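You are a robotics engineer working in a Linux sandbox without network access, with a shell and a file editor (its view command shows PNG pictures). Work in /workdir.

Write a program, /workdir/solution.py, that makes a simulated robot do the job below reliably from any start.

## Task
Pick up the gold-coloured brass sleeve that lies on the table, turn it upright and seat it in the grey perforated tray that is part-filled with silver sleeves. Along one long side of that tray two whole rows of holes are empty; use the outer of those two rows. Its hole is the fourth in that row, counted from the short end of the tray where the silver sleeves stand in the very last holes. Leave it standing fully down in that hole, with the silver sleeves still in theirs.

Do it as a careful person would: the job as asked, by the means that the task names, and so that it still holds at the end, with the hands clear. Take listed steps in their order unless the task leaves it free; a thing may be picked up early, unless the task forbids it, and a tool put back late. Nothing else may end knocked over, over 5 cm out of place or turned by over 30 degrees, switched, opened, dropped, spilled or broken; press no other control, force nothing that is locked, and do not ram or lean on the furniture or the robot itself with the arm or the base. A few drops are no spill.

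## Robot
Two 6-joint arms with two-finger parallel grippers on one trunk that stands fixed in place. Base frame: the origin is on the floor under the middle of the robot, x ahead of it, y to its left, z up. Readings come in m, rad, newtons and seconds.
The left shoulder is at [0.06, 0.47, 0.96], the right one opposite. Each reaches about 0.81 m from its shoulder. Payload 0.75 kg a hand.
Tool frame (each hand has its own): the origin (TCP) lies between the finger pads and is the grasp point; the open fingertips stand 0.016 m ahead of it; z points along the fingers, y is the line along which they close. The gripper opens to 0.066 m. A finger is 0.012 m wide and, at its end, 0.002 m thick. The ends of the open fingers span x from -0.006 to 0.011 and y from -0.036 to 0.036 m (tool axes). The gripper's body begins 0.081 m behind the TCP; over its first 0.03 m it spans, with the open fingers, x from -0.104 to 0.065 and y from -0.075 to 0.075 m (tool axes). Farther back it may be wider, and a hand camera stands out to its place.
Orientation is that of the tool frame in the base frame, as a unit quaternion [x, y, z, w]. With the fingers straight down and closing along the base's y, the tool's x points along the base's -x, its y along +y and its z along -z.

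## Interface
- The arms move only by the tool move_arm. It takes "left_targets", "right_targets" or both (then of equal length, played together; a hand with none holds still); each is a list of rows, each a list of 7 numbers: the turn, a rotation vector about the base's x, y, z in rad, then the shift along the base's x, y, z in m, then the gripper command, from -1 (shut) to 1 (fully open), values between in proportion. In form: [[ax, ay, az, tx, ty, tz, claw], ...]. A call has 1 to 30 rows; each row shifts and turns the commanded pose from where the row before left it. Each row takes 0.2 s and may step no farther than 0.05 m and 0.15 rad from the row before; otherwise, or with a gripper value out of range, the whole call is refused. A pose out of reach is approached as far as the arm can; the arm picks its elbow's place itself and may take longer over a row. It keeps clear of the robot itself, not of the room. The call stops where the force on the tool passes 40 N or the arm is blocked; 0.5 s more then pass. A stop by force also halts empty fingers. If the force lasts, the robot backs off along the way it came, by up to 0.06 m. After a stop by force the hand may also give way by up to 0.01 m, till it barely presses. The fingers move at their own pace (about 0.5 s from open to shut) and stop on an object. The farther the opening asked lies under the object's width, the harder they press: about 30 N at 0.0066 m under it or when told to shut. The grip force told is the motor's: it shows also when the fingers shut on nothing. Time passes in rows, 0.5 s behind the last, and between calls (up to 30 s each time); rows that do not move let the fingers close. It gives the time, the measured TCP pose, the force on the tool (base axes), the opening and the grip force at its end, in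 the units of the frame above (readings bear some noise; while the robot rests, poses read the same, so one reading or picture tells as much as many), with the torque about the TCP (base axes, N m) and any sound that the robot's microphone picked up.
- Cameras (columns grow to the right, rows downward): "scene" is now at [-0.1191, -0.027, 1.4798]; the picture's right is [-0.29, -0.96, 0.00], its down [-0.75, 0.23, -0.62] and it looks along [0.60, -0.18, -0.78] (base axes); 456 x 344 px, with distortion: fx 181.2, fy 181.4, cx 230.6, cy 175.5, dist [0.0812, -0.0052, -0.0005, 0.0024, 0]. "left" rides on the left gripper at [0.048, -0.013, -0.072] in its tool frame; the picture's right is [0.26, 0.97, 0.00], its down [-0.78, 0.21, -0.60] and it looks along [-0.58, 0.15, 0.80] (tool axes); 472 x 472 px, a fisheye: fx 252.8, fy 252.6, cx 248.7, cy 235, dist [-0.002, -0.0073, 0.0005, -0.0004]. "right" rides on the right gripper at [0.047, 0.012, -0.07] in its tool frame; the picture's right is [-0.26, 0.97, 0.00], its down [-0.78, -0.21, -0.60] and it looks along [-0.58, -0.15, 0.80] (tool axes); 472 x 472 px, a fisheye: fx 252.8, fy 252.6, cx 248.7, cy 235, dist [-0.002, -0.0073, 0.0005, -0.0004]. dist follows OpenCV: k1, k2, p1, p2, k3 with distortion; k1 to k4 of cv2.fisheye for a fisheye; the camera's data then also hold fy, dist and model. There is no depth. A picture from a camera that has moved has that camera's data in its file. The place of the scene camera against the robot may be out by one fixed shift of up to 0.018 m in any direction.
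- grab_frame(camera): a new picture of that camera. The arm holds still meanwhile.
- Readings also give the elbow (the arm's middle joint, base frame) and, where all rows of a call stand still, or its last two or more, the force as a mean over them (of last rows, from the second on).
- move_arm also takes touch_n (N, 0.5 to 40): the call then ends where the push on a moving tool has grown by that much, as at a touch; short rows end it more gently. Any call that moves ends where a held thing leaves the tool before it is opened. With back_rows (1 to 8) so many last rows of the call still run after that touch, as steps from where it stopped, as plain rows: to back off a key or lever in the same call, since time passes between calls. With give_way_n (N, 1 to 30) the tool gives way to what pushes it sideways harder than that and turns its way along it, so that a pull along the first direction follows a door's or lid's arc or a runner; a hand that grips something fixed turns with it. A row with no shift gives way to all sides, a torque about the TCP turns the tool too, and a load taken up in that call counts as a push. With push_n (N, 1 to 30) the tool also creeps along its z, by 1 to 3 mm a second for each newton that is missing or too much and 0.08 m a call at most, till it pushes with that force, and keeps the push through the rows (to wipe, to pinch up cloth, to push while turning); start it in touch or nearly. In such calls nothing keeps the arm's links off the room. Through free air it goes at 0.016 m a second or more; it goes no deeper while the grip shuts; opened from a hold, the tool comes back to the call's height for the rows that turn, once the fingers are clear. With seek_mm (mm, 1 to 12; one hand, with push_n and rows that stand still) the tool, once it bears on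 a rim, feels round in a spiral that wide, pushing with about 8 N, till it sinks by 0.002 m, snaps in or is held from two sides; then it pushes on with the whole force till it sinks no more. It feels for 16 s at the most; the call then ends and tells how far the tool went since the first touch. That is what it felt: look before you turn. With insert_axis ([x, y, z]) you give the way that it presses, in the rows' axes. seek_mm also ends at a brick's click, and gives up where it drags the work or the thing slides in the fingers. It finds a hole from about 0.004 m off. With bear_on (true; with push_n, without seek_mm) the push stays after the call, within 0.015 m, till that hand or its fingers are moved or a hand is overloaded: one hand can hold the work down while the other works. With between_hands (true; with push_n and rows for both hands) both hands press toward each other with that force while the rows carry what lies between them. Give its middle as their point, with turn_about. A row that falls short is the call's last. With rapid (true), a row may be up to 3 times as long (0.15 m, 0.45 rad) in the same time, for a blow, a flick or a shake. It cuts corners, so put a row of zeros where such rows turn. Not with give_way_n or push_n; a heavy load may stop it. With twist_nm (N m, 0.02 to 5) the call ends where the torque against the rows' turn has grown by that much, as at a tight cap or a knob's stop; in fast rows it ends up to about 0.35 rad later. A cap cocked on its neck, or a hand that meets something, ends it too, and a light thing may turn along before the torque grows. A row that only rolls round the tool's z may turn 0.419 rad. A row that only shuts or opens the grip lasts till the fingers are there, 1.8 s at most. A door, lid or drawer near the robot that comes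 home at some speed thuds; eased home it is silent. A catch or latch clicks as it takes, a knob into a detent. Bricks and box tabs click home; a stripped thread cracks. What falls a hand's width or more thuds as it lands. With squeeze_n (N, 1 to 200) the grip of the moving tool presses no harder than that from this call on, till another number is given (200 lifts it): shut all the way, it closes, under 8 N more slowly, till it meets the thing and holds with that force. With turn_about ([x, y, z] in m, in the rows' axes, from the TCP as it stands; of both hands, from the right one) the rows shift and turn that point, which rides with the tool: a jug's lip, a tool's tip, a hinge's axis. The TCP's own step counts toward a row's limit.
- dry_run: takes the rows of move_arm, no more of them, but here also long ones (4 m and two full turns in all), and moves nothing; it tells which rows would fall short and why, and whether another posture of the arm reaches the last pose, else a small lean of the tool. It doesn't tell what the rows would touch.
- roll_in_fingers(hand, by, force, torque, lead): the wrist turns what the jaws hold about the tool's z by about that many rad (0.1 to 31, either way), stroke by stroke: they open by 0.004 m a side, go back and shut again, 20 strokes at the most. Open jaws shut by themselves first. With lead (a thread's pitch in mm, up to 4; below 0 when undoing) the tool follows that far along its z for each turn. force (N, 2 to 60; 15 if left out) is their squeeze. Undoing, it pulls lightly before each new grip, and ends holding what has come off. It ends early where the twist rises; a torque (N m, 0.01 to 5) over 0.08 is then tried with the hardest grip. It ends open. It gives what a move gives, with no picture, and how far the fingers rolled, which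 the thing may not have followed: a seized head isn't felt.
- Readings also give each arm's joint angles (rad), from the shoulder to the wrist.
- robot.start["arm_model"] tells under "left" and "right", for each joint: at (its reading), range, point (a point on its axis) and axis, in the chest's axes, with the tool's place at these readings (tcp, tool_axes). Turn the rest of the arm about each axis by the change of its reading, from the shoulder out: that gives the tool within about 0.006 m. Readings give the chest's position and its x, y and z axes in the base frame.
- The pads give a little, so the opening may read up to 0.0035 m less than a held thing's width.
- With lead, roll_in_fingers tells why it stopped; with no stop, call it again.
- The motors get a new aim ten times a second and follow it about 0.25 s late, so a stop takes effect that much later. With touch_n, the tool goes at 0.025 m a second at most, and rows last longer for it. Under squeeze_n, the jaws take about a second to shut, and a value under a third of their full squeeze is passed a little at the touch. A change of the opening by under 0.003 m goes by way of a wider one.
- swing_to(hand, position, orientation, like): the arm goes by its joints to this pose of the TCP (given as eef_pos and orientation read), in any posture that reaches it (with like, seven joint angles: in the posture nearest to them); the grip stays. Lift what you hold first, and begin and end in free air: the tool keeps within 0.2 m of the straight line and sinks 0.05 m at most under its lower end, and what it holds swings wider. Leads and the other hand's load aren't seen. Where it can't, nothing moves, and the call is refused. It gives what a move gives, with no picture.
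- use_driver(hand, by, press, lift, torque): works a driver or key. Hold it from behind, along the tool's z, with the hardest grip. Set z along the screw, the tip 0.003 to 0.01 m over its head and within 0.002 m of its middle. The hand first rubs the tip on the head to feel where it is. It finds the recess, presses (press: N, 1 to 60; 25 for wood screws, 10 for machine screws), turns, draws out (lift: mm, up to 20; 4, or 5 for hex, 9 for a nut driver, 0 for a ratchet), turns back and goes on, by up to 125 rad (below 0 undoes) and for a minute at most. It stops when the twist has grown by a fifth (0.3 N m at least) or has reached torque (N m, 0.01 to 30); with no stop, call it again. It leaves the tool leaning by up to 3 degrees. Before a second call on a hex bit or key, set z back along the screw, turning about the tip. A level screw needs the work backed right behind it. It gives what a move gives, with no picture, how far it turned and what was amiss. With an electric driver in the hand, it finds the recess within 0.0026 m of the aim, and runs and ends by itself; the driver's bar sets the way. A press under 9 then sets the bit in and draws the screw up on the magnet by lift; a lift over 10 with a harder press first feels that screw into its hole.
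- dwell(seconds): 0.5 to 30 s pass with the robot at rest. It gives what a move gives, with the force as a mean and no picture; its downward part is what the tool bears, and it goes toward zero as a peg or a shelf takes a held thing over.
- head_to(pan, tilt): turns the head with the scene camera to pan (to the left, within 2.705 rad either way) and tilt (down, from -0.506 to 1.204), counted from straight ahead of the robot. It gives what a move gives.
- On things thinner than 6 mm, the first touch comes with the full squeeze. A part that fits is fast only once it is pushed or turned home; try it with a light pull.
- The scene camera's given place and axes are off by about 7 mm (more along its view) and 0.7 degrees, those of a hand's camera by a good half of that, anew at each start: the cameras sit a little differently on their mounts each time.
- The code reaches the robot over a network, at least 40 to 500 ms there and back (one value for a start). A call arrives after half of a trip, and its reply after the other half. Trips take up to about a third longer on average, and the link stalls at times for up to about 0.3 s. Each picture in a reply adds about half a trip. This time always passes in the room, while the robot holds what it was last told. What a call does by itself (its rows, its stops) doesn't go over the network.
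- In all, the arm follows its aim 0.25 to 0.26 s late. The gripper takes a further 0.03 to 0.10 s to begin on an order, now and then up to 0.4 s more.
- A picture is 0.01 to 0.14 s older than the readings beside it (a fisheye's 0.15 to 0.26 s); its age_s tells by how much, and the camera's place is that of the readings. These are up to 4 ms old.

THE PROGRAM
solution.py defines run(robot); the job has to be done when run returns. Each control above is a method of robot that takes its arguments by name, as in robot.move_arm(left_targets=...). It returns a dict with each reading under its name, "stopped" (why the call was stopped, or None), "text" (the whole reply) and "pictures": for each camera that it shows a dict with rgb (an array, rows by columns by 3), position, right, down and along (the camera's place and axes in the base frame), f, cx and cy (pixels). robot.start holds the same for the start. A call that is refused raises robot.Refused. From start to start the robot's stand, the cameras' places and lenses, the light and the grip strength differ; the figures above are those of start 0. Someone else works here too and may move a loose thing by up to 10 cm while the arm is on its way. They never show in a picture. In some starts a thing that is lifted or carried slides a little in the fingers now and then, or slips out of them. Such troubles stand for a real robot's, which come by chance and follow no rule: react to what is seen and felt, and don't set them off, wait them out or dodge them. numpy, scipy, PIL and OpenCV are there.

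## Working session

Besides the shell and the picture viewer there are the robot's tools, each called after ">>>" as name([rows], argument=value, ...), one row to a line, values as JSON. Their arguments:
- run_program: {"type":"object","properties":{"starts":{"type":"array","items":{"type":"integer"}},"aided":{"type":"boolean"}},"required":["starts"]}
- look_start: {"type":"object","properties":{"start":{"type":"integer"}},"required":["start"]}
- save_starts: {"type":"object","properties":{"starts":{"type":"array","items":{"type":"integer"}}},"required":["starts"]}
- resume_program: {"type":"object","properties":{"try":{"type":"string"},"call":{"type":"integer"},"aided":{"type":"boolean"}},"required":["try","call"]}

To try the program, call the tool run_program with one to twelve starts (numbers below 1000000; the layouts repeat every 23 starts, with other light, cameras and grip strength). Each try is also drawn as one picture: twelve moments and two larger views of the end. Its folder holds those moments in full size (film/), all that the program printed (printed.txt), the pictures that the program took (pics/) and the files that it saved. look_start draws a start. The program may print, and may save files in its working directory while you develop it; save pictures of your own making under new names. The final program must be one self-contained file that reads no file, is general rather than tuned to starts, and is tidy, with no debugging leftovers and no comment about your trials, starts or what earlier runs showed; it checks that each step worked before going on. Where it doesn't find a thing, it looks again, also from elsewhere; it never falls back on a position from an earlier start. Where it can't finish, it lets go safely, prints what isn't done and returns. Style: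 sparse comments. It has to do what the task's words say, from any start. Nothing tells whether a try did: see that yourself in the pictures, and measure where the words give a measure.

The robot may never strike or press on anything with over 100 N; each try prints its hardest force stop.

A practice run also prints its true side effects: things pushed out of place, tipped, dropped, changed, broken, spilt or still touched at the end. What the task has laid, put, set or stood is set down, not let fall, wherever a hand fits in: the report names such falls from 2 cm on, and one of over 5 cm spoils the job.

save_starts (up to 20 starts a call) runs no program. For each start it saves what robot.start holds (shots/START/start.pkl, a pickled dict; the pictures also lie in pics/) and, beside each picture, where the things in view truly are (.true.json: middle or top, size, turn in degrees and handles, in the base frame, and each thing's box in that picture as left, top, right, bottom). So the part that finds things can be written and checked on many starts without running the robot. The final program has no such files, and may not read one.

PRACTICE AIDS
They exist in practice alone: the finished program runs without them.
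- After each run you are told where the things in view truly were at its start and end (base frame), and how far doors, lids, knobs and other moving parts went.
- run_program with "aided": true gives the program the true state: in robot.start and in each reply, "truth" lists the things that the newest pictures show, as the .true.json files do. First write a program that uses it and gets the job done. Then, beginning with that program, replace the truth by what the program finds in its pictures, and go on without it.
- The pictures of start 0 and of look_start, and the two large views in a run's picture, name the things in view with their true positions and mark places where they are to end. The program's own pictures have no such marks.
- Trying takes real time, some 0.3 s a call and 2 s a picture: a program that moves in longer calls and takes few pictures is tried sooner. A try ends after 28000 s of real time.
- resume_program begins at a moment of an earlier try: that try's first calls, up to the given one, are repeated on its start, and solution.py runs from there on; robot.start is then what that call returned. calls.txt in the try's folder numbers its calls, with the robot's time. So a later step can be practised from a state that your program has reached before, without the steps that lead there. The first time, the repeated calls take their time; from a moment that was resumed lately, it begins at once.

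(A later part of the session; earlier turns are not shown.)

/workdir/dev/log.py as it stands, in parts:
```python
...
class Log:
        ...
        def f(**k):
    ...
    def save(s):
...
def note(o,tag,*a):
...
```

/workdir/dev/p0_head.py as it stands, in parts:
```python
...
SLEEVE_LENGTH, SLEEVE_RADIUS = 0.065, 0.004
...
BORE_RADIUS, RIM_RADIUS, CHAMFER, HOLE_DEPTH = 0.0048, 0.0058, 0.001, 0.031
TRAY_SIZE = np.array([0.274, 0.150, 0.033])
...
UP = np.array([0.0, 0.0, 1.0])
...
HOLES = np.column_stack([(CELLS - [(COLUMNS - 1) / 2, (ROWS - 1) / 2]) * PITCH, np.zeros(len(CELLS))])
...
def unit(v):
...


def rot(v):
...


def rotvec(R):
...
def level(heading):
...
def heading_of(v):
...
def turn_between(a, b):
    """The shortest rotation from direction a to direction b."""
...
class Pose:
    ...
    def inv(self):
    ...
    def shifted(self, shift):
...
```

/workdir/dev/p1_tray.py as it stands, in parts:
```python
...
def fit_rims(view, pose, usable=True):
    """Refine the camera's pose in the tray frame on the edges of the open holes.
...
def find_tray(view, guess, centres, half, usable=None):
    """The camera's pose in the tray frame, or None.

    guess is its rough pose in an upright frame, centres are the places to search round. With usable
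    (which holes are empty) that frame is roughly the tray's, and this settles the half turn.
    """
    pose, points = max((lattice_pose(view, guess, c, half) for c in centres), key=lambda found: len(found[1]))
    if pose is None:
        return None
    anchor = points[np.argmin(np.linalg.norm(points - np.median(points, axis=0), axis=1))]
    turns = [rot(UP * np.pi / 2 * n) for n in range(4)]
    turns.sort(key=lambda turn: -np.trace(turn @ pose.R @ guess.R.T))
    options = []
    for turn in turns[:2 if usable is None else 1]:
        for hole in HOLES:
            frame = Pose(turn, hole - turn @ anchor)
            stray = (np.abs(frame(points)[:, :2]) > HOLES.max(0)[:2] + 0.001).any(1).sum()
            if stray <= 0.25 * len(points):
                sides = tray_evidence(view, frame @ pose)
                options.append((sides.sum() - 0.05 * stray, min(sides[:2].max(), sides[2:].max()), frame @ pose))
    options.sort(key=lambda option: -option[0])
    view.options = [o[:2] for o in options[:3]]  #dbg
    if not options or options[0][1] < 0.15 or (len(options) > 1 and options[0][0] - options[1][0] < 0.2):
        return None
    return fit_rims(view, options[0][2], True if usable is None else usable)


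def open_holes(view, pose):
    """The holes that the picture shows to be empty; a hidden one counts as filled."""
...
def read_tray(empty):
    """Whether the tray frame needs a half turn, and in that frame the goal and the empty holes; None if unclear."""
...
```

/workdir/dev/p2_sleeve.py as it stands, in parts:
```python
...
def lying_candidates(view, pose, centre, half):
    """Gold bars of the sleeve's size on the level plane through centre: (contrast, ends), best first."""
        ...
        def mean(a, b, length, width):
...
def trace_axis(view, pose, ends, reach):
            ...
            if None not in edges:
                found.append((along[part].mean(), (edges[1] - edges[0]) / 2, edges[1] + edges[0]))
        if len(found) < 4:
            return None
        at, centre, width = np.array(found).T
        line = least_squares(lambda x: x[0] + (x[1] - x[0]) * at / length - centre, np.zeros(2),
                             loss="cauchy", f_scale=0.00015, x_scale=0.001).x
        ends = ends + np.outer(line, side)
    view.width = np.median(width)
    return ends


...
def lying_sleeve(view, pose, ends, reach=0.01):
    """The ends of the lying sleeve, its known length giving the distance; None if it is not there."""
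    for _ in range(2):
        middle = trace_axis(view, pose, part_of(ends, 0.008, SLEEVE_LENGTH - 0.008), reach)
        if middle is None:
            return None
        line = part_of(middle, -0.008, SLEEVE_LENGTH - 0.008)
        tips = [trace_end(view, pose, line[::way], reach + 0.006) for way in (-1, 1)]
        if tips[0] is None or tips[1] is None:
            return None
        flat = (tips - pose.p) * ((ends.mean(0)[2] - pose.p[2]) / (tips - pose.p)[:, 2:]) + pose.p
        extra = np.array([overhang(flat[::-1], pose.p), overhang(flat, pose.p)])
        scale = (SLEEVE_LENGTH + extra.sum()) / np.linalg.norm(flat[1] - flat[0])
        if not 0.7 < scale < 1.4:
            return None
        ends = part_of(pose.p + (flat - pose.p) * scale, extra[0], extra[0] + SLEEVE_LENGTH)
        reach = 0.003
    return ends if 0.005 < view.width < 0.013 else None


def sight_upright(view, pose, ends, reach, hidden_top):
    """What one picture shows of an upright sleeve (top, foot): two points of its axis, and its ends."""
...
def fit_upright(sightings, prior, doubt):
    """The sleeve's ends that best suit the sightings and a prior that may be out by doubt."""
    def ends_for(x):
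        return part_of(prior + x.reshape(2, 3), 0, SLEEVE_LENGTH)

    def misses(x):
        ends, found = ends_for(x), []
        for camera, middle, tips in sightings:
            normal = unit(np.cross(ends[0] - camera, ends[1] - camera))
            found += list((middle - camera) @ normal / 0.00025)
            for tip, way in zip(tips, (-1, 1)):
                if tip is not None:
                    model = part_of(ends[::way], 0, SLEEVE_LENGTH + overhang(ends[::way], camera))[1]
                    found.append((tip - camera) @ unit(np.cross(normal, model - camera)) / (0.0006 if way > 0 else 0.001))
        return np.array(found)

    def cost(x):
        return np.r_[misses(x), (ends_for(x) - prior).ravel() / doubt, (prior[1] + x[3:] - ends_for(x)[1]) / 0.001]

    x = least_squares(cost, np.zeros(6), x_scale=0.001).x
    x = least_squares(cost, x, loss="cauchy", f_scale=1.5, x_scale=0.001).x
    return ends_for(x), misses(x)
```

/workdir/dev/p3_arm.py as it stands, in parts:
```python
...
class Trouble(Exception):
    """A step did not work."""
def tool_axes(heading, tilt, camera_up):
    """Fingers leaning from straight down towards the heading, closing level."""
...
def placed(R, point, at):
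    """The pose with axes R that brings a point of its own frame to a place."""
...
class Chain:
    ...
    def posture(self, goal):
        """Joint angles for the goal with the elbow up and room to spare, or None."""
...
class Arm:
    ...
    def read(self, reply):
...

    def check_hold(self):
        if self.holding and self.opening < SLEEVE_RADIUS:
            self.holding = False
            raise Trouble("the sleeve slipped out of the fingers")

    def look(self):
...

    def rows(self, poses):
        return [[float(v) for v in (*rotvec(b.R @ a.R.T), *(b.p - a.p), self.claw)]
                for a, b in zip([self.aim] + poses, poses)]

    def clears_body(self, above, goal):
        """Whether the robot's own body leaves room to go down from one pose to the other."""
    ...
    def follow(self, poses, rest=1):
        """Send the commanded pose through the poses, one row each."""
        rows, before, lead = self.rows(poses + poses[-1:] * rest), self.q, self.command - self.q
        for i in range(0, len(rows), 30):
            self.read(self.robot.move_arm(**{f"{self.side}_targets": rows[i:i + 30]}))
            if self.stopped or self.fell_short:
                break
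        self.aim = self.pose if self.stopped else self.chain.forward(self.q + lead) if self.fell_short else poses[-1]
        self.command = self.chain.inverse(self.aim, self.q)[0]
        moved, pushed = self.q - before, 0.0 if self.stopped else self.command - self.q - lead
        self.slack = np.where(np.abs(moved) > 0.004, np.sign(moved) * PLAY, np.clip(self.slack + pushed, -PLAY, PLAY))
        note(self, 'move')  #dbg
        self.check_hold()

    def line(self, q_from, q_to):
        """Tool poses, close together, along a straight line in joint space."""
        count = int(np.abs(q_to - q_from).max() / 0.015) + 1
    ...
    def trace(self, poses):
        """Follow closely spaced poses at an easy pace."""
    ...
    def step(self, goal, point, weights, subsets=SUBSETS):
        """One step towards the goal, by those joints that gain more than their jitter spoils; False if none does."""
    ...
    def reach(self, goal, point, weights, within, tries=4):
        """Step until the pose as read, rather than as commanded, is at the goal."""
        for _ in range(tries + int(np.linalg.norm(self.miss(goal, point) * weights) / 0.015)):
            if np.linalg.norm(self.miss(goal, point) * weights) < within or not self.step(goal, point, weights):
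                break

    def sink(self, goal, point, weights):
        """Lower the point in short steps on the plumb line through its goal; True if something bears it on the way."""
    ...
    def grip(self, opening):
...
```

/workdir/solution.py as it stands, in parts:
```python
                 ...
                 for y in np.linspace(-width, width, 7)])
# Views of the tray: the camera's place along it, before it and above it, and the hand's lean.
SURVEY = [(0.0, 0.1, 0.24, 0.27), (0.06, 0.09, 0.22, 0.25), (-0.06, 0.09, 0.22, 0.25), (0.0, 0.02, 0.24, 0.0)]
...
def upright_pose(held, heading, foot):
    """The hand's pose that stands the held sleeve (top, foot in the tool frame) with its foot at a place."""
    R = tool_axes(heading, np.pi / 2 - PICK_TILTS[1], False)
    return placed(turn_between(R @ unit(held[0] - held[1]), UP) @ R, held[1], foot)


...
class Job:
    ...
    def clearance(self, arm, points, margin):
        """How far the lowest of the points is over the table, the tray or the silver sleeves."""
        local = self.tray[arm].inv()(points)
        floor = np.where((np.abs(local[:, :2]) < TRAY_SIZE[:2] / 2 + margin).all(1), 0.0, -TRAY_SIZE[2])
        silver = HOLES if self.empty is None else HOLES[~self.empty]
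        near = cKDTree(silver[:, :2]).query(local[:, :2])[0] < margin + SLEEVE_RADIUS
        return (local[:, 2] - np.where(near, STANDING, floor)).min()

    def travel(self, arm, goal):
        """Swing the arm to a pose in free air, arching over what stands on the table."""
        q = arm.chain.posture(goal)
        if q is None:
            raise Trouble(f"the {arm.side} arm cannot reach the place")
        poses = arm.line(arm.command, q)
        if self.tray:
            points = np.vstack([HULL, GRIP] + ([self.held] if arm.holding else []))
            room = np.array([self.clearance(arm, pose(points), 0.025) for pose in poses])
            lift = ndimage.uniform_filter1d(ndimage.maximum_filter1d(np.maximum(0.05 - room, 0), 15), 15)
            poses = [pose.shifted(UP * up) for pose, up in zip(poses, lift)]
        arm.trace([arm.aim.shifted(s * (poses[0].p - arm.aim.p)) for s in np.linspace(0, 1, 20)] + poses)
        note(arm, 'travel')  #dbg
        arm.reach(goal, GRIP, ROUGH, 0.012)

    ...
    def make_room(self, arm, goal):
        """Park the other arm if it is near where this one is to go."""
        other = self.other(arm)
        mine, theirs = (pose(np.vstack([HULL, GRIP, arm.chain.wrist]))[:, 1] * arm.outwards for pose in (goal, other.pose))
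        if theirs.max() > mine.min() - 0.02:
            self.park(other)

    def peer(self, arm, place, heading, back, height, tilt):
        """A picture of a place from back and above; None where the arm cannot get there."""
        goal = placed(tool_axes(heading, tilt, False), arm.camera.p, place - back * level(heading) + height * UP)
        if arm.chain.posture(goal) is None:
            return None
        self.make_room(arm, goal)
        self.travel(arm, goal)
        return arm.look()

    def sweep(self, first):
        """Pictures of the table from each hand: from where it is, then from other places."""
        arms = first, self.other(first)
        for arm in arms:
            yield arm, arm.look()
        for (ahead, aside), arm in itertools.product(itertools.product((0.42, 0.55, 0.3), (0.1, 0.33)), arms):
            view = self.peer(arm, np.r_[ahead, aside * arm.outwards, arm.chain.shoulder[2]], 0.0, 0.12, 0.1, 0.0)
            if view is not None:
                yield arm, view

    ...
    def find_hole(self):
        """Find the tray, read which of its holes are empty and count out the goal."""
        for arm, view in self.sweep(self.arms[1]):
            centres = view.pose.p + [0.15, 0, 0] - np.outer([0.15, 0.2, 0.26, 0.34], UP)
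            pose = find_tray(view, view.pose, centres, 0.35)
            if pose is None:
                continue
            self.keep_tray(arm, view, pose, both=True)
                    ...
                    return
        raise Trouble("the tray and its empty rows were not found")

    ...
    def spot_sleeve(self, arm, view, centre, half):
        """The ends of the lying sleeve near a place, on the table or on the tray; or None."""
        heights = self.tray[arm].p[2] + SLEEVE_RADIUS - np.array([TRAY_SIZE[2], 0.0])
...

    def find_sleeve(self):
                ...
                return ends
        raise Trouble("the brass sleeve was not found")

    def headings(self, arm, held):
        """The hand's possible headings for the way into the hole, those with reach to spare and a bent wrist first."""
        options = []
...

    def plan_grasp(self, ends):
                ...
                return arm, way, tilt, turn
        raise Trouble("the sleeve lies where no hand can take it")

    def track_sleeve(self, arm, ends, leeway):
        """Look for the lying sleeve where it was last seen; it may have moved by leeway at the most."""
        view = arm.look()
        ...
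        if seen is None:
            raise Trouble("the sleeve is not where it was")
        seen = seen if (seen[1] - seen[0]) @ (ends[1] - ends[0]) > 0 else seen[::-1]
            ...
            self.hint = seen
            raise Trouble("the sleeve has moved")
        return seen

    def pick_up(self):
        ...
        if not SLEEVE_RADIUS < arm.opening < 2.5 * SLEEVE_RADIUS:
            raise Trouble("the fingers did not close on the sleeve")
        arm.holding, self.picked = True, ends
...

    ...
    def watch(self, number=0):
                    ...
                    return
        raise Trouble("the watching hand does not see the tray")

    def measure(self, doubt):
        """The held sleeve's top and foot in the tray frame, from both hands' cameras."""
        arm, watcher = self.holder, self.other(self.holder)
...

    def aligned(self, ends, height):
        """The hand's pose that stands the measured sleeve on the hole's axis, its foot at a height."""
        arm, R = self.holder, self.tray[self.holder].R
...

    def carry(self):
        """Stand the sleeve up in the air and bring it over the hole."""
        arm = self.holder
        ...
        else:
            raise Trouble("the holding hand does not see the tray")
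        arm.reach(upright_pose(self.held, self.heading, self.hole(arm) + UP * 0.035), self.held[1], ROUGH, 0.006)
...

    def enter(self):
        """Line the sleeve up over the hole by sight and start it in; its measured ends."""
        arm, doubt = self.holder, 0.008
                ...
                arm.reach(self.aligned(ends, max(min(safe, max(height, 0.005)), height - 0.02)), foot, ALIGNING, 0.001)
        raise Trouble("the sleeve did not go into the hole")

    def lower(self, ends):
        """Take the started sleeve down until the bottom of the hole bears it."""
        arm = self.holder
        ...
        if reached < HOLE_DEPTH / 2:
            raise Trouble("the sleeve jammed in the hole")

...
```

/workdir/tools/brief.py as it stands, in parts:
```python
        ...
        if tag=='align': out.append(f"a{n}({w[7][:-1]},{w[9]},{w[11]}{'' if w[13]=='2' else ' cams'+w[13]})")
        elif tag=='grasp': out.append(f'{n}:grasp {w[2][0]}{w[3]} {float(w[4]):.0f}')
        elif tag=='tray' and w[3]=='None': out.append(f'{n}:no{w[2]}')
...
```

```bash
cd /workdir && mkdir -p old && cp dev/p4_job.py old/p4_012.py && cp dev/p3_arm.py old/p3_012.py && python - <<'E'
def sub(f,a,b):
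    s=open(f).read(); assert s.count(a)==1,(f,a,s.count(a)); open(f,'w').write(s.replace(a,b))
sub('dev/p2_sleeve.py','''    view.width = np.median(width)
    return ends
''','''    return ends if np.median(width) > 1.25 * SLEEVE_RADIUS else None
''')
sub('dev/p2_sleeve.py','''    return ends if 0.005 < view.width < 0.013 else None
''','''    return ends
''')
sub('dev/p3_arm.py','''    def rows(self, poses):
        return [[float(v) for v in (*rotvec(b.R @ a.R.T), *(b.p - a.p), self.claw)]
                for a, b in zip([self.aim] + poses, poses)]
''','''    def rows(self, poses, longest=np.inf):
        rows = []
        for a, b in zip([self.aim] + poses, poses):
            turn, shift = rotvec(b.R @ a.R.T), b.p - a.p
            parts = int(max(np.linalg.norm(turn) / 3, np.linalg.norm(shift)) / longest) + 1
            rows += [np.r_[turn / parts, shift / parts, self.claw].tolist()] * parts
        return rows
''')
sub('dev/p3_arm.py','''        """Send the commanded pose through the poses, one row each."""
        rows, before, lead = self.rows(poses + poses[-1:] * rest), self.q, self.command - self.q
''','''        """Send the commanded pose through the poses, then rest for some rows."""
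        rows, before, lead = self.rows(poses + poses[-1:] * rest, 0.048), self.q, self.command - self.q
''')
sub('dev/p3_arm.py','''        note(self, 'move')  #dbg
        self.check_hold()
''','''        note(self, 'move')  #dbg
        if self.holding and self.opening < SLEEVE_RADIUS:
            self.holding = False
            raise Trouble("the sleeve slipped out of the fingers")
''')
sub('dev/p3_arm.py','''    def check_hold(self):
        if self.holding and self.opening < SLEEVE_RADIUS:
            self.holding = False
            raise Trouble("the sleeve slipped out of the fingers")
''','''    def check_free(self):
        if self.stopped:
            self.follow([self.aim], rest=2)
            raise Trouble(f"the {self.side} arm was stopped on its way")
''')
sub('dev/p3_arm.py','''not self.step(goal, point, weights):
                break
''','''not self.step(goal, point, weights):
                break
            self.check_free()
''')
E
cat > dev/p4_job.py <<'E'

# ---------------------------------------------------------------- the job

ATTEMPTS = 12
STANDING = SLEEVE_LENGTH - HOLE_DEPTH    # height of a seated sleeve over the tray
GRIP = np.array([0.001, 0.0, 0.0125])    # where the sleeve's axis crosses the fingers, tool frame
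GRIP_FROM_END = 0.016
# A leaning grasp lets a roll of the hand stand the sleeve up; a steep one serves only to lay it down better.
LEANING, STEEP = np.radians([30, 26, 22, 18]), np.radians([8, -4])
HULL = np.array([(x, y, z) for z in (-0.081, -0.111)
                 for x, width in ((-0.104, 0.03), (-0.04, 0.075), (0.04, 0.075), (0.065, 0.03))
                 for y in np.linspace(-width, width, 7)])
FINGERS = np.array([(x, side * y, z) for x in (-0.006, 0.009) for side in (-1, 1)
                    for y, z in ((0.018, 0.014), (0.018, -0.005), (0.026, -0.015), (0.02, -0.035), (0.036, -0.035))])
# Views of the tray: the camera's place along it, before it and above it, and the hand's lean.
SURVEY = [(0.0, 0.1, 0.24, 0.27), (0.06, 0.09, 0.22, 0.25), (-0.06, 0.09, 0.22, 0.25), (0.0, 0.02, 0.24, 0.0)]
# Views of the hole: the angle to the holding hand, and the camera's distance and height.
VANTAGES = [(2.06, 0.18, 0.12), (2.27, 0.17, 0.10), (2.36, 0.19, 0.14), (1.95, 0.2, 0.15)]
# Weights of a pose's errors: shifts along x, y, z, then turns about them in metres a radian.
ROUGH = np.array([1, 1, 1, 0.15, 0.15, 0.15])
PICKING = np.array([1, 1, 1, 0.06, 0.06, 0.08])
ALIGNING = np.array([1, 1, 0.4, 0.04, 0.04, 0.01])
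SINKING = np.array([1, 1, 1, 0.04, 0.04, 0.01])


def grasp_pose(ends, tilt, turn=0.0):
    """The hand's pose to grip a lying sleeve near ends[0]."""
    axis = unit(ends[1] - ends[0])
    return placed(tool_axes(heading_of(axis) + turn, tilt, True), GRIP, ends[0] + GRIP_FROM_END * axis)


def upright_pose(held, heading, foot):
    """The hand's pose that stands the held sleeve (top, foot in the tool frame) with its foot at a place."""
    R = tool_axes(heading, np.pi / 2 - LEANING[1], False)
    return placed(turn_between(R @ unit(held[0] - held[1]), UP) @ R, held[1], foot)


def lying_pose(held, ends):
    """The hand's pose that lays the held sleeve at ends."""
    axis = unit(ends[1] - ends[0])
    R = tool_axes(heading_of(axis), LEANING[1], True)
    return placed(turn_between(R @ unit(held[1] - held[0]), axis) @ R, held[0], ends[0])


def at_rest(ends):
    """Ends in the tray frame, set on the tray or on the table, whichever is under them."""
    on_tray = (np.abs(ends.mean(0)[:2]) < TRAY_SIZE[:2] / 2).all()
    return np.c_[ends[:, :2], np.full(2, SLEEVE_RADIUS - (0.0 if on_tray else TRAY_SIZE[2]))]


class Job:
    def __init__(self, robot):
        self.arms = [Arm(robot, "left"), Arm(robot, "right")]
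        # Each arm's readings err in their own way, so each has its own idea of where the tray is:
        # levelled for planning moves, and as last sighted for foretelling the next picture.
        self.tray, self.sighted = {}, {}
        self.goal = self.empty = None
        self.holder, self.held, self.heading = self.arms[0], None, None
        # Where the sleeve lies now if that is known, and where it has lain; tray frame.
        self.lying, self.places = None, []
        self.grasped = []
        self.vantages = itertools.cycle(VANTAGES)

    def other(self, arm):
        return self.arms[arm is self.arms[0]]

    def hole(self, arm):
        return self.tray[arm](HOLES[self.goal])

    # ------------------------------------------------------------ moving about

    def clearance(self, arm, points, margin):
        """How far the lowest of the points is over the table, the tray or the silver sleeves."""
        local = self.tray[arm].inv()(points)
        floor = np.where((np.abs(local[:, :2]) < TRAY_SIZE[:2] / 2 + margin).all(1), 0.0, -TRAY_SIZE[2])
        silver = HOLES if self.empty is None else HOLES[~self.empty]
        near = cKDTree(silver[:, :2]).query(local[:, :2])[0] < margin + SLEEVE_RADIUS
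        return (local[:, 2] - np.where(near, STANDING, floor)).min()

    def travel(self, arm, goal):
        """Swing the arm to a pose in free air, arching over what stands on the table."""
        q = arm.chain.posture(goal)
        if q is None:
            raise Trouble(f"the {arm.side} arm cannot reach the place")
        poses = arm.line(arm.command, q)
        if self.tray:
            points = np.vstack([HULL, GRIP] + ([self.held] if arm.holding else []))
            room = np.array([self.clearance(arm, pose(points), 0.025) for pose in poses])
            lift = ndimage.uniform_filter1d(ndimage.maximum_filter1d(np.maximum(0.05 - room, 0), 15), 15)
            poses = [pose.shifted(UP * up) for pose, up in zip(poses, lift)]
        arm.trace([arm.aim.shifted(s * (poses[0].p - arm.aim.p)) for s in np.linspace(0, 1, 20)] + poses)
        note(arm, 'travel')  #dbg
        arm.check_free()
        arm.reach(goal, GRIP, ROUGH, 0.012)

    def rise(self, arm, by):
        arm.reach(arm.pose.shifted(UP * by), GRIP, PICKING, 0.008)

    def park(self, arm):
        self.travel(arm, Pose(tool_axes(0, 0, False), arm.chain.shoulder + [0.25, -0.15 * arm.outwards, 0.06]))

    def make_room(self, arm, goal):
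        """Park the other arm if it is near where this one is to go."""
        other, points = self.other(arm), np.vstack([HULL, GRIP, arm.chain.wrist])
        if (other.pose(points)[:, 1] * arm.outwards).max() > (goal(points)[:, 1] * arm.outwards).min() - 0.02:
            self.park(other)

    def peer(self, arm, place, heading, back, height, tilt):
        """A picture of a place from back and above; None where the arm cannot get there."""
        goal = placed(tool_axes(heading, tilt, False), arm.camera.p, place - back * level(heading) + height * UP)
        if arm.chain.posture(goal) is None:
            return None
        self.make_room(arm, goal)
        self.travel(arm, goal)
        return arm.look()

    def sweep(self, first):
        """Pictures of the table from each hand: from where it is, then from other places."""
        arms = first, self.other(first)
        for arm in arms:
            yield arm, arm.look()
        for ahead, aside, arm in itertools.product((0.42, 0.55, 0.3), (0.1, 0.33), arms):
            view = self.peer(arm, np.r_[ahead, aside * arm.outwards, arm.chain.shoulder[2]], 0.0, 0.12, 0.1, 0.0)
            if view is not None:
                yield arm, view

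    # ------------------------------------------------------------ the tray

    def keep_tray(self, arm, view, pose, both=False):
        sighted = view.pose @ pose.inv()
        tray = placed(rot(UP * heading_of(sighted.R[:, 0])), pose.p, view.pose.p)
        if both or np.linalg.norm(tray.p - self.tray[arm].p) > 0.06:
            self.tray[self.other(arm)] = self.sighted[self.other(arm)] = tray
        self.tray[arm], self.sighted[arm] = tray, sighted

    def see_tray(self, arm, view, tracking=False):
        """The camera's pose in the tray frame, or None."""
        guess = self.sighted[arm].inv() @ view.pose
        pose = find_tray(view, guess, np.outer([0] if tracking else [0, -0.025, 0.025], UP), 0.24, self.empty)
        if pose is None and tracking:
            pose = fit_rims(view, guess, self.empty)
        note(arm, 'tray', pose, guess, view)  #dbg
        if pose is not None:
            self.keep_tray(arm, view, pose)
        return pose

    def find_hole(self):
        """Find the tray, read which of its holes are empty and count out the goal."""
        for arm, view in self.sweep(self.arms[1]):
            centres = view.pose.p + [0.15, 0, 0] - np.outer([0.15, 0.2, 0.26, 0.34], UP)
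            pose = find_tray(view, view.pose, centres, 0.35)
            if pose is None:
                continue
            self.keep_tray(arm, view, pose, both=True)
            arm = min(self.arms, key=lambda a: np.linalg.norm(a.chain.shoulder - self.tray[a].p))
            across = heading_of(self.tray[arm].R[:, 1] * np.sign(self.tray[arm].R[0, 1]))
            empty = np.zeros(len(HOLES), bool)
            for aside, back, height, tilt in SURVEY:
                view = self.peer(arm, self.tray[arm]([aside, 0, 0]), across, back, height, tilt)
                pose = None if view is None else self.see_tray(arm, view)
                if pose is None:
                    continue
                empty |= open_holes(view, pose)
                pattern = read_tray(empty)
                if pattern is not None:
                    half_turn, self.goal, self.empty = pattern
                    self.keep_tray(arm, view, Pose(rot(UP * np.pi * half_turn)) @ pose, both=True)
                    note(self, 'hole')  #dbg
                    return
        raise Trouble("the tray and its empty rows were not found")

    # ------------------------------------------------------------ picking up

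    def spot_sleeve(self, arm, view, centre, half):
        """The ends of the lying sleeve near a place, on the table or on the tray; or None."""
        heights = self.tray[arm].p[2] + SLEEVE_RADIUS - np.array([TRAY_SIZE[2], 0.0])
        found = [f for z in heights for f in lying_candidates(view, view.pose, np.r_[centre[:2], z], half)[:3]]
        for _, ends in sorted(found, key=lambda f: -f[0]):
            ends = lying_sleeve(view, view.pose, ends)
            note(self, 'spot', _, ends)  #dbg
            if ends is not None and heights[0] - 0.05 < ends[0, 2] < heights[1] + 0.04:
                return ends
        return None

    def find_sleeve(self):
        """The lying sleeve's ends in the tray frame."""
        for arm, view in self.sweep(self.holder):
            ends = self.spot_sleeve(arm, view, view.pose.p + [0.1, 0, 0], 0.3)
            if ends is not None:
                self.see_tray(arm, view)
                return at_rest(self.tray[arm].inv()(ends))
        raise Trouble("the brass sleeve was not found")

    def headings(self, arm, held):
        """The hand's possible headings for the way into the hole, those with reach to spare and a bent wrist first."""
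        options = []
        for offset in np.radians([0, 5, 10, 15, 20, 25]):
            heading = heading_of(self.hole(arm) - arm.chain.shoulder) + offset * arm.outwards
            poses = [upright_pose(held, heading, self.hole(arm) + UP * z) for z in (0.04, -HOLE_DEPTH)]
            postures = [arm.chain.posture(pose) for pose in poses]
            room = self.clearance(arm, poses[1](HULL), 0.008)
            if room > -0.005 and all(q is not None for q in postures):
                spare = arm.chain.span - np.linalg.norm(poses[1](arm.chain.wrist) - arm.chain.shoulder)
                lacking = np.maximum([0.35 - min(q[4] for q in postures), 0.04 - spare, 0.012 - room], 0)
                options.append((offset + lacking @ [6, 80, 60], heading))
        return [heading for _, heading in sorted(options)]

    def cramp(self, arm, pose):
        """How little room the hand has with its fingertips down at a pose, from 0 (ample) to 1 (none)."""
        points = pose(np.vstack([HULL, FINGERS])) + 0.008 * UP
        return np.mean([self.clearance(arm, points, margin) < 0 for margin in (0.002, 0.006, 0.012, 0.02)])

    def can_descend(self, arm, pose):
        postures = [arm.chain.posture(pose.shifted(UP * z)) for z in (0.0, 0.11)]
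        return (all(q is not None and q[4] > 0.15 for q in postures)
                and arm.clears_body(pose.shifted(UP * 0.11), pose.shifted([-0.015, 0, -0.025])))

    def plan_grasp(self, lying, direct):
        """The best arm, order of the ends, lean and small turn to grasp with, or None.

        A direct grasp is one that can take the sleeve on into the hole.
        """
        options = []
        for arm, tilt in itertools.product(self.arms, LEANING if direct else np.r_[LEANING, STEEP]):
            if direct and not self.headings(arm, grasp_pose(lying, tilt).inv()(lying)):
                continue
            for way, turn in itertools.product((1, -1), (0.0, -0.2, 0.2)):
                pose = grasp_pose(self.tray[arm](lying[::way]), tilt, turn)
                cramp, forwards = self.cramp(arm, pose), unit(pose.R[:2, 0])[0]
                cost = (-3 * tilt - 2 * forwards if direct else 3 * abs(tilt)) + 5 * abs(turn) + 6 * cramp
                if cramp < (0.6 if direct else 1.0):
                    options.append((cost + 0.3 * self.grasped.count((arm, tilt)), pose, (arm, way, tilt, turn)))
        for _, pose, grasp in sorted(options, key=lambda option: option[0]):
            if self.can_descend(grasp[0], pose):
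                return grasp
        return None

    def track_sleeve(self, arm, view, ends, leeway):
        """Look for the lying sleeve where it was last seen; it may have moved by leeway at the most."""
        seen = lying_sleeve(view, view.pose, ends)
        seen = self.spot_sleeve(arm, view, ends.mean(0), 0.16) if seen is None else seen
        note(arm, 'track', seen)  #dbg
        if seen is None:
            raise Trouble("the sleeve is not where it was")
        seen = seen if (seen[1] - seen[0]) @ (ends[1] - ends[0]) > 0 else seen[::-1]
        if np.abs(seen - ends)[:, :2].max() > leeway:
            self.lying = at_rest(self.tray[arm].inv()(seen))
            raise Trouble("the sleeve has moved")
        return seen

    def pick_up(self):
        """Take the lying sleeve; whether the grasp is a direct one."""
        lying, self.lying = self.find_sleeve() if self.lying is None else self.lying, None
        direct = self.plan_grasp(lying, True)
        grasp = direct or self.plan_grasp(lying, False)
        if grasp is None:
            raise Trouble("the sleeve lies where no hand can take it")
        arm, way, tilt, turn = grasp
        note(self, 'grasp', arm.side, way, np.degrees(tilt), turn, bool(direct), lying)  #dbg
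        self.holder, self.heading, ends = arm, None, self.tray[arm](lying[::way])
        hover = grasp_pose(ends, tilt, turn).shifted(UP * 0.11)
        self.make_room(arm, hover)
        self.travel(arm, hover)

        view = arm.look()
        self.see_tray(arm, view)
        ends = self.track_sleeve(arm, view, ends, 0.05)
        lying = at_rest(self.tray[arm].inv()(ends))
        if self.cramp(arm, grasp_pose(self.tray[arm](lying), tilt, turn)) == 1:
            self.lying = lying
            raise Trouble("there is no room for that grasp")
        arm.claw = 0.0
        for height, leeway in ((0.07, 0.025), (0.035, 0.015), (0.018, 0.012)):
            arm.reach(grasp_pose(ends, tilt, turn).shifted(UP * height), GRIP, PICKING, 0.003)
            ends = self.track_sleeve(arm, arm.look(), ends, leeway)
        self.grasped.append((arm, tilt))
        borne = arm.sink(grasp_pose(ends, tilt, turn).shifted(-0.02 * UP), GRIP, PICKING)
        note(arm, 'touch')  #dbg
        ends = self.track_sleeve(arm, arm.look(), ends, 0.012)
        if not borne or np.linalg.norm(arm.pose(GRIP) - grasp_pose(ends, tilt)(GRIP)) > 0.02:
            raise Trouble("the fingertips did not come down beside the sleeve")

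        arm.follow([arm.aim.shifted(UP * 0.005)], rest=0)
        arm.grip(0.0)
        if not SLEEVE_RADIUS < arm.opening < 2.5 * SLEEVE_RADIUS:
            raise Trouble("the fingers did not close on the sleeve")
        arm.holding, self.held = True, grasp_pose(ends, tilt).inv()(ends)
        self.places.append(lying)
        view = arm.look()
        seen = lying_sleeve(view, view.pose, arm.pose(self.held))
        note(arm, 'held', self.held, None if seen is None else arm.pose.inv()(seen))  #dbg
        if seen is not None:
            self.held = arm.pose.inv()(seen)
        self.rise(arm, 0.06)
        return direct is not None

    def resting_place(self):
        """Where to lay the held sleeve for a direct grasp: where it first lay, or off an end of the tray."""
        arm = self.holder
        middles = [self.places[0].mean(0)] + [np.array([side * (TRAY_SIZE[0] / 2 + 0.11), 0, 0]) for side in (-1, 1)]
        for middle, heading in itertools.product(middles, np.radians([90, 60, 120])):
            lying = at_rest(middle + np.outer([-0.5, 0.5], level(heading)) * SLEEVE_LENGTH)
            for way in (1, -1):
                pose = lying_pose(self.held, self.tray[arm](lying[::way]))
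                if lying[0, 2] < 0 and not self.cramp(arm, pose) and self.can_descend(arm, pose):
                    if self.plan_grasp(lying, True):
                        return lying[::way]
        return self.places[-1]

    def put_down(self):
        arm, lying = self.holder, self.resting_place()
        note(self, 'rest', lying)  #dbg
        goal = lying_pose(self.held, self.tray[arm](lying))
        self.make_room(arm, goal)
        self.travel(arm, goal.shifted(UP * 0.08))
        arm.reach(goal.shifted(UP * 0.03), GRIP, PICKING, 0.004)
        arm.sink(goal.shifted(-0.03 * UP), GRIP, PICKING)
        arm.follow([arm.aim.shifted(UP * 0.005)], rest=0)
        arm.grip(0.03)
        self.lying, self.heading = lying, None
        self.rise(arm, 0.09)

    # ------------------------------------------------------------ seating

    def watch(self):
        """Take the free hand's camera to its next place for seeing the hole from across the holding hand's line."""
        arm = self.other(self.holder)
        for angle, back, height in itertools.islice(self.vantages, len(VANTAGES)):
            heading = self.heading - arm.outwards * angle
            place = self.hole(arm) - back * level(heading) + height * UP
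            goal = placed(tool_axes(heading, 0.87, False), arm.camera.p, place)
            if arm.chain.posture(goal) is not None:
                arm.claw = 1.0
                self.travel(arm, goal)
                if self.see_tray(arm, arm.look()) is not None:
                    return
        raise Trouble("the watching hand does not see the tray")

    def measure(self, doubt):
        """The held sleeve's top and foot in the tray frame, from both hands' cameras."""
        arm, watcher = self.holder, self.other(self.holder)
        for attempt in range(4):
            if attempt > 1:
                self.watch()
            views = {a: a.look() for a in (watcher, arm)}
            poses = {a: self.see_tray(a, view, True) for a, view in views.items()}
            poses[arm] = self.sighted[arm].inv() @ views[arm].pose
            to_tray = self.sighted[arm].inv() @ arm.pose
            ends = to_tray(self.held)
            for reach in (2 * doubt + 0.002, 0.002):
                sightings = [poses[a] and sight_upright(views[a], poses[a], ends, reach, hidden)
                             for a, hidden in ((watcher, 0.022), (arm, 0.028))]
                note(self, 'sight', views, poses, sightings, ends)  #dbg
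                if None in sightings:
                    break
                ends = fit_upright(sightings, to_tray(self.held), doubt)
            else:
                self.held = to_tray.inv()(ends)
                return ends
            arm.follow([arm.aim])
            doubt = 0.014
        raise Trouble("the sleeve is not seen in the hand")

    def aligned(self, ends, height):
        """The hand's pose that stands the measured sleeve on the hole's axis, its foot at a height."""
        arm, R = self.holder, self.tray[self.holder].R
        upright = R @ turn_between(unit(ends[0] - ends[1]), UP) @ R.T
        foot = arm.pose(self.held[1]) + R @ (HOLES[self.goal] + UP * height - ends[1])
        return placed(upright @ arm.pose.R, self.held[1], foot)

    def carry(self):
        """Stand the sleeve up in the air and bring it over the hole."""
        arm = self.holder
        for self.heading in self.headings(arm, self.held):
            if arm.clears_body(*(upright_pose(self.held, self.heading, self.hole(arm) + UP * z) for z in (0.04, -0.06))):
                break
        else:
            raise Trouble("the hole is out of reach with this grasp")
        note(self, 'heading', np.degrees(self.heading))  #dbg
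        self.watch()
        sides = self.tray[arm].R[:, :2].T
        sides = sides * np.sign(sides @ (arm.chain.shoulder - self.hole(arm)))[:, None]
        for offset in ((0.09, 0.035), (0.12, 0.07), (0.06, 0.0), (0.15, 0.02)):
            self.travel(arm, upright_pose(self.held, self.heading, self.hole(arm) + offset @ sides + UP * 0.06))
            if self.see_tray(arm, arm.look()) is not None:
                break
        else:
            raise Trouble("the holding hand does not see the tray")
        arm.reach(upright_pose(self.held, self.heading, self.hole(arm) + UP * 0.035), self.held[1], ROUGH, 0.006)
        self.see_tray(arm, arm.look())

    def enter(self):
        """Line the sleeve up over the hole by sight and start it in; its measured ends."""
        arm, doubt = self.holder, 0.008
        for _ in range(20):
            ends = self.measure(doubt)
            doubt, foot, height = 0.003, self.held[1], ends[1, 2]
            off = np.linalg.norm((ends[1] - HOLES[self.goal])[:2])
            lean = np.linalg.norm(unit(ends[0] - ends[1])[:2])
            note(self, 'align', ends, off, lean, 2)  #dbg
            if height < -0.003 and off < 0.003:
                return ends
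            if height < 0.008 and off < 0.003 and lean < 0.05:
                above, inside = self.aligned(ends, min(height, 0.003)), self.aligned(ends, -0.007)
                arm.reach(above, foot, ALIGNING, 0.0007, tries=6)
                if arm.sink(inside, foot, SINKING) and (arm.pose(foot) - inside(foot))[2] > 0.004:
                    note(arm, 'rim')  #dbg
                    arm.reach(above.shifted(UP * 0.008), foot, SINKING, 0.003)
                continue
            safe = min(0.005 + off + 0.05 * lean, max(height, 0.005))
            goal = self.aligned(ends, max(safe, height - 0.02))
            if self.clearance(arm, goal.shifted(-UP * (safe + HOLE_DEPTH / 2))(HULL), 0.0) < -0.02:
                raise Trouble("the sleeve has turned too far in the fingers")
            arm.reach(goal, foot, ALIGNING, 0.001)
        raise Trouble("the sleeve did not go into the hole")

    def lower(self, ends):
        """Take the started sleeve down until the bottom of the hole bears it."""
        arm = self.holder
        for depth in [HOLE_DEPTH / 2] + 3 * [HOLE_DEPTH + 0.008]:
            before = arm.pose(self.held[1])[2]
            borne = arm.sink(self.aligned(ends, -depth), self.held[1], SINKING)
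            reached = before - arm.pose(self.held[1])[2] - ends[1, 2]
            note(self, 'lower', borne, np.array(reached))  #dbg
            if reached > HOLE_DEPTH - 0.003:
                return
            if borne:
                arm.follow([arm.aim.shifted(UP * 0.005)])
            ends = self.measure(0.003)
        if -ends[1, 2] < HOLE_DEPTH / 2:
            raise Trouble("the sleeve jammed in the hole")

    def let_go(self):
        arm = self.holder
        arm.follow([arm.aim.shifted(UP * 0.005)], rest=0)
        arm.grip(0.024)
        self.rise(arm, 0.03)
        arm.reach(arm.pose.shifted(-0.05 * arm.pose.R[:, 2]), GRIP, PICKING, 0.008)

    def seated(self):
        """Whether the sleeve is seen to stand fully down in its hole."""
        ideal = HOLES[self.goal] + np.outer([STANDING, -HOLE_DEPTH], UP)
        for attempt in range(2):
            if attempt:
                self.watch()
            sightings = []
            for arm in self.arms:
                view = arm.look()
                pose = self.see_tray(arm, view, True)
                sighting = pose and sight_upright(view, pose, ideal, 0.004, 0.003)
                if sighting and sighting[2][0] is not None:
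                    sightings.append(sighting)
            if sightings:
                top = fit_upright(sightings, ideal, 0.003)[0] - ideal[0]
                note(self, 'seated', top, len(sightings))  #dbg
                if np.linalg.norm(top[:2]) < 0.005 and abs(top[2]) < 0.0035:
                    return True
        return False

    # ------------------------------------------------------------ the whole

    def back_off(self):
        """Get the working hand out of the work, and empty."""
        arm = self.holder
        if self.tray and self.clearance(arm, arm.pose(np.vstack([HULL, GRIP])), 0.0) < 0.06:
            if not arm.holding:
                arm.grip(0.026)
            self.rise(arm, 0.07)
        if arm.holding:
            self.put_down()

    def attempt(self):
        self.back_off()
        if self.goal is None:
            self.find_hole()
        if self.heading is not None and self.seated():
            return
        if not self.pick_up():
            raise Trouble("the sleeve has to be laid down better first")
        self.carry()
        self.lower(self.enter())
        self.let_go()
        if not self.seated():
            raise Trouble("the sleeve is not seen to stand in its hole")

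    def withdraw(self):
        self.back_off()
        self.rise(self.holder, 0.04)
        for arm in self.arms:
            self.park(arm)


def persist(action, attempts):
    """Try an action until it works; whether it did."""
    for _ in range(attempts):
        try:
            action()
            return True
        except Trouble as trouble:
            print("Trouble:", trouble)
            note(None, 'TROUBLE', trouble)  #dbg
    return False


def run(robot):
    robot = Log(robot)  #dbg
    job = Job(robot)
    seated = persist(job.attempt, ATTEMPTS)
    clear = persist(job.withdraw, 3)
    print("The brass sleeve is seated." if seated else "Not done: the brass sleeve is not seated in its hole.")
    if not clear:
        print("Not done: the hands could not be drawn clear.")
    robot.save()  #dbg
E
python - <<'E'
def sub(f,a,b):
    s=open(f).read(); assert s.count(a)==1,(f,a,s.count(a)); open(f,'w').write(s.replace(a,b))
sub('/workdir/dev/p2_sleeve.py','    return ends_for(x), misses(x)\n','    return ends_for(x)\n')
E
grep -n "poses\[arm\] = " dev/p4_job.py
```

```text
347:            poses[arm] = self.sighted[arm].inv() @ views[arm].pose
```

```bash
cd /workdir && wc -l dev/p4_job.py && tail -5 dev/p4_job.py && python - <<'E'
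def sub(f,a,b):
    s=open(f).read(); assert s.count(a)==1,(f,a,s.count(a)); open(f,'w').write(s.replace(a,b))
J='dev/p4_job.py'
sub(J,'''        poses = arm.line(arm.command, q)
        if self.tray:
''','''        poses = arm.line(arm.command, q)
        arm.claw = -1.0 if arm.holding else 1.0
        if self.tray:
''')
sub(J,'''        points = pose(np.vstack([HULL, FINGERS])) + 0.008 * UP
''','''        points = np.vstack([pose(HULL) - 0.008 * UP, pose(FINGERS) + 0.008 * UP])
''')
sub(J,'''        """Take the free hand's camera to its next place for seeing the hole from across the holding hand's line."""
''','''        """Take the free hand to its next place for seeing the hole from the side; whether it sees the tray."""
''')
sub(J,'''                arm.claw = 1.0
                self.travel(arm, goal)
                if self.see_tray(arm, arm.look()) is not None:
                    return
        raise Trouble("the watching hand does not see the tray")
''','''                self.travel(arm, goal)
                if self.see_tray(arm, arm.look()) is not None:
                    return True
        return False
''')
sub(J,'''        self.watch()
        sides =''','''        if not self.watch():
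            raise Trouble("the watching hand does not see the tray")
        sides =''')
sub(J,'''    def measure(self, doubt):
        """The held sleeve's top and foot in the tray frame, from both hands' cameras."""
        arm, watcher = self.holder, self.other(self.holder)
        for attempt in range(4):
            if attempt > 1:
                self.watch()
''','''    def measure(self, doubt, cameras=2):
        """The held sleeve's top and foot in the tray frame, from so many of the hands' cameras at least."""
        arm, watcher = self.holder, self.other(self.holder)
        for attempt, needed in enumerate((cameras, cameras, cameras, 1)):
            if attempt > 1:
                self.watch()
''')
sub(J,'''                if None in sightings:
                    break
''','''                sightings = [sighting for sighting in sightings if sighting]
                if len(sightings) < needed:
                    break
''')
sub(J,'''            ends = self.measure(0.003)
        if -ends''','''            ends = self.measure(0.003, cameras=0)
        if -ends''')
sub(J,'''                continue
            safe = min(0.005 + off + 0.05 * lean, max(height, 0.005))
            goal = self.aligned(ends, max(safe, height - 0.02))
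            if self.clearance(arm, goal.shifted(-UP * (safe + HOLE_DEPTH / 2))(HULL), 0.0) < -0.02:
                raise Trouble("the sleeve has turned too far in the fingers")
            arm.reach(goal, foot, ALIGNING, 0.001)
''','''            elif self.clearance(arm, self.aligned(ends, -HOLE_DEPTH / 2)(HULL), 0.0) < -0.005:
                raise Trouble("the sleeve has turned too far in the fingers")
            else:
                safe = min(0.005 + off + 0.05 * lean, max(height, 0.005))
                arm.reach(self.aligned(ends, max(safe, height - 0.02)), foot, ALIGNING, 0.001)
''')
E
cat > dev/inject.py <<'E'

# Practice-only harness: upsets the sleeve on purpose so that the recovery code gets used.
MODES=['move','drop']
_run=run
def run(robot):
    rng=np.random.default_rng(int(abs(sum(robot.start['left_eef_pos'])+sum(robot.start['right_eef_pos']))*1e5))
    mode=MODES[rng.integers(len(MODES))]
    st=dict(done=0)
    _carry,_follow,_rest,_measure=Job.carry,Arm.follow,Job.resting_place,Job.measure
    if mode=='move':
        def carry(s):
            if st['done']: return _carry(s)
            st['done']=1; arm=s.holder
            for _ in range(60):
                a=rng.uniform(0,2*np.pi); m=s.places[0].mean(0)+level(a)*rng.uniform(0.05,0.1)
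                ly=at_rest(m+np.outer([-.5,.5],level(rng.uniform(0,2*np.pi)))*SLEEVE_LENGTH)
                p=lying_pose(s.held,s.tray[arm](ly))
                if ly[0,2]<0 and s.cramp(arm,p)<0.3 and s.can_descend(arm,p) and p(HULL)[:,0].max()<s.tray[arm].p[0]+0.13: break
            Job.resting_place=lambda s:ly
            old=s.places[0]; s.put_down(); Job.resting_place=_rest
            note(None,'TROUBLE','INJECT move',s.tray[arm](ly))
            s.lying=old; s.places=[]; s.grasped=[]
            raise Trouble('injected move')
        Job.carry=carry
    if mode=='drop':
        when=rng.uniform(*WHEN)
        def follow(a,poses,rest=1):
            if a.holding and not st['done']:
                ys=[p.p[1] for p in poses]; st.setdefault('y0',a.aim.p[1]); st.setdefault('z0',a.aim.p[2])
                hit=[i for i,p in enumerate(poses) if st['y0']-p.p[1]+min(p.p[2]-st['z0'],0.05)>when]
                if hit:
                    st['done']=1; i=hit[0]
                    if i: _follow(a,poses[:i],0)
                    a.claw=-0.55; a.holding=False; _follow(a,[poses[i]],1); a.claw=-1.0; a.holding=True
                    note(a,'TROUBLE','INJECT drop',a.pose.p)
                    return _follow(a,[poses[i]],4)
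            return _follow(a,poses,rest)
        Arm.follow=follow
    if mode=='slide':
        def measure(s,*a,**k):
            if st['done']<3 and rng.random()<0.6:
                st['done']+=1; ang=rng.normal()*0.15; ax=unit(s.held[1]-s.held[0])
                s.held=(s.held-GRIP)@rot([0,ang,0]).T+GRIP+ax*rng.normal()*0.004
                note(None,'TROUBLE','INJECT slide',round(np.degrees(ang),1))
            return _measure(s,*a,**k)
        Job.measure=measure
    try: _run(robot)
    finally: Job.carry,Arm.follow,Job.resting_place,Job.measure=_carry,_follow,_rest,_measure
WHEN=(0.02,0.36)
E
cat > tools/build.sh <<'E'
#!/bin/bash
cd /workdir
if [ "$1" = final ]; then cat dev/p[0-9]_*.py | grep -v '#dbg$' > solution.py
elif [ "$1" = inject ]; then cat dev/p[0-9]_*.py dev/log.py dev/inject.py > solution.py; echo "$2" >> solution.py
else cat dev/p[0-9]_*.py dev/log.py > solution.py; fi
python -m py_compile solution.py && wc -l solution.py; rm -rf __pycache__
E
sed -i "s/elif tag=='grasp': out.append(f'{n}:grasp {w\[2\]\[0\]}{w\[3\]} {float(w\[4\]):.0f}')/elif tag=='grasp': out.append(f'{n}:grasp {w[2][0]}{w[3]} {float(w[4]):.0f} {w[5]} {\"\" if w[6]==\"True\" else \"RELAY\"}')/" tools/brief.py
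tools/build.sh inject "MODES=['drop']"; python -m pyflakes solution.py 2>&1 | head
```

```text
513 dev/p4_job.py
    clear = persist(job.withdraw, 3)
    print("The brass sleeve is seated." if seated else "Not done: the brass sleeve is not seated in its hole.")
    if not clear:
        print("Not done: the hands could not be drawn clear.")
    robot.save()  #dbg
1324 solution.py
python3.13: No module named pyflakes
```

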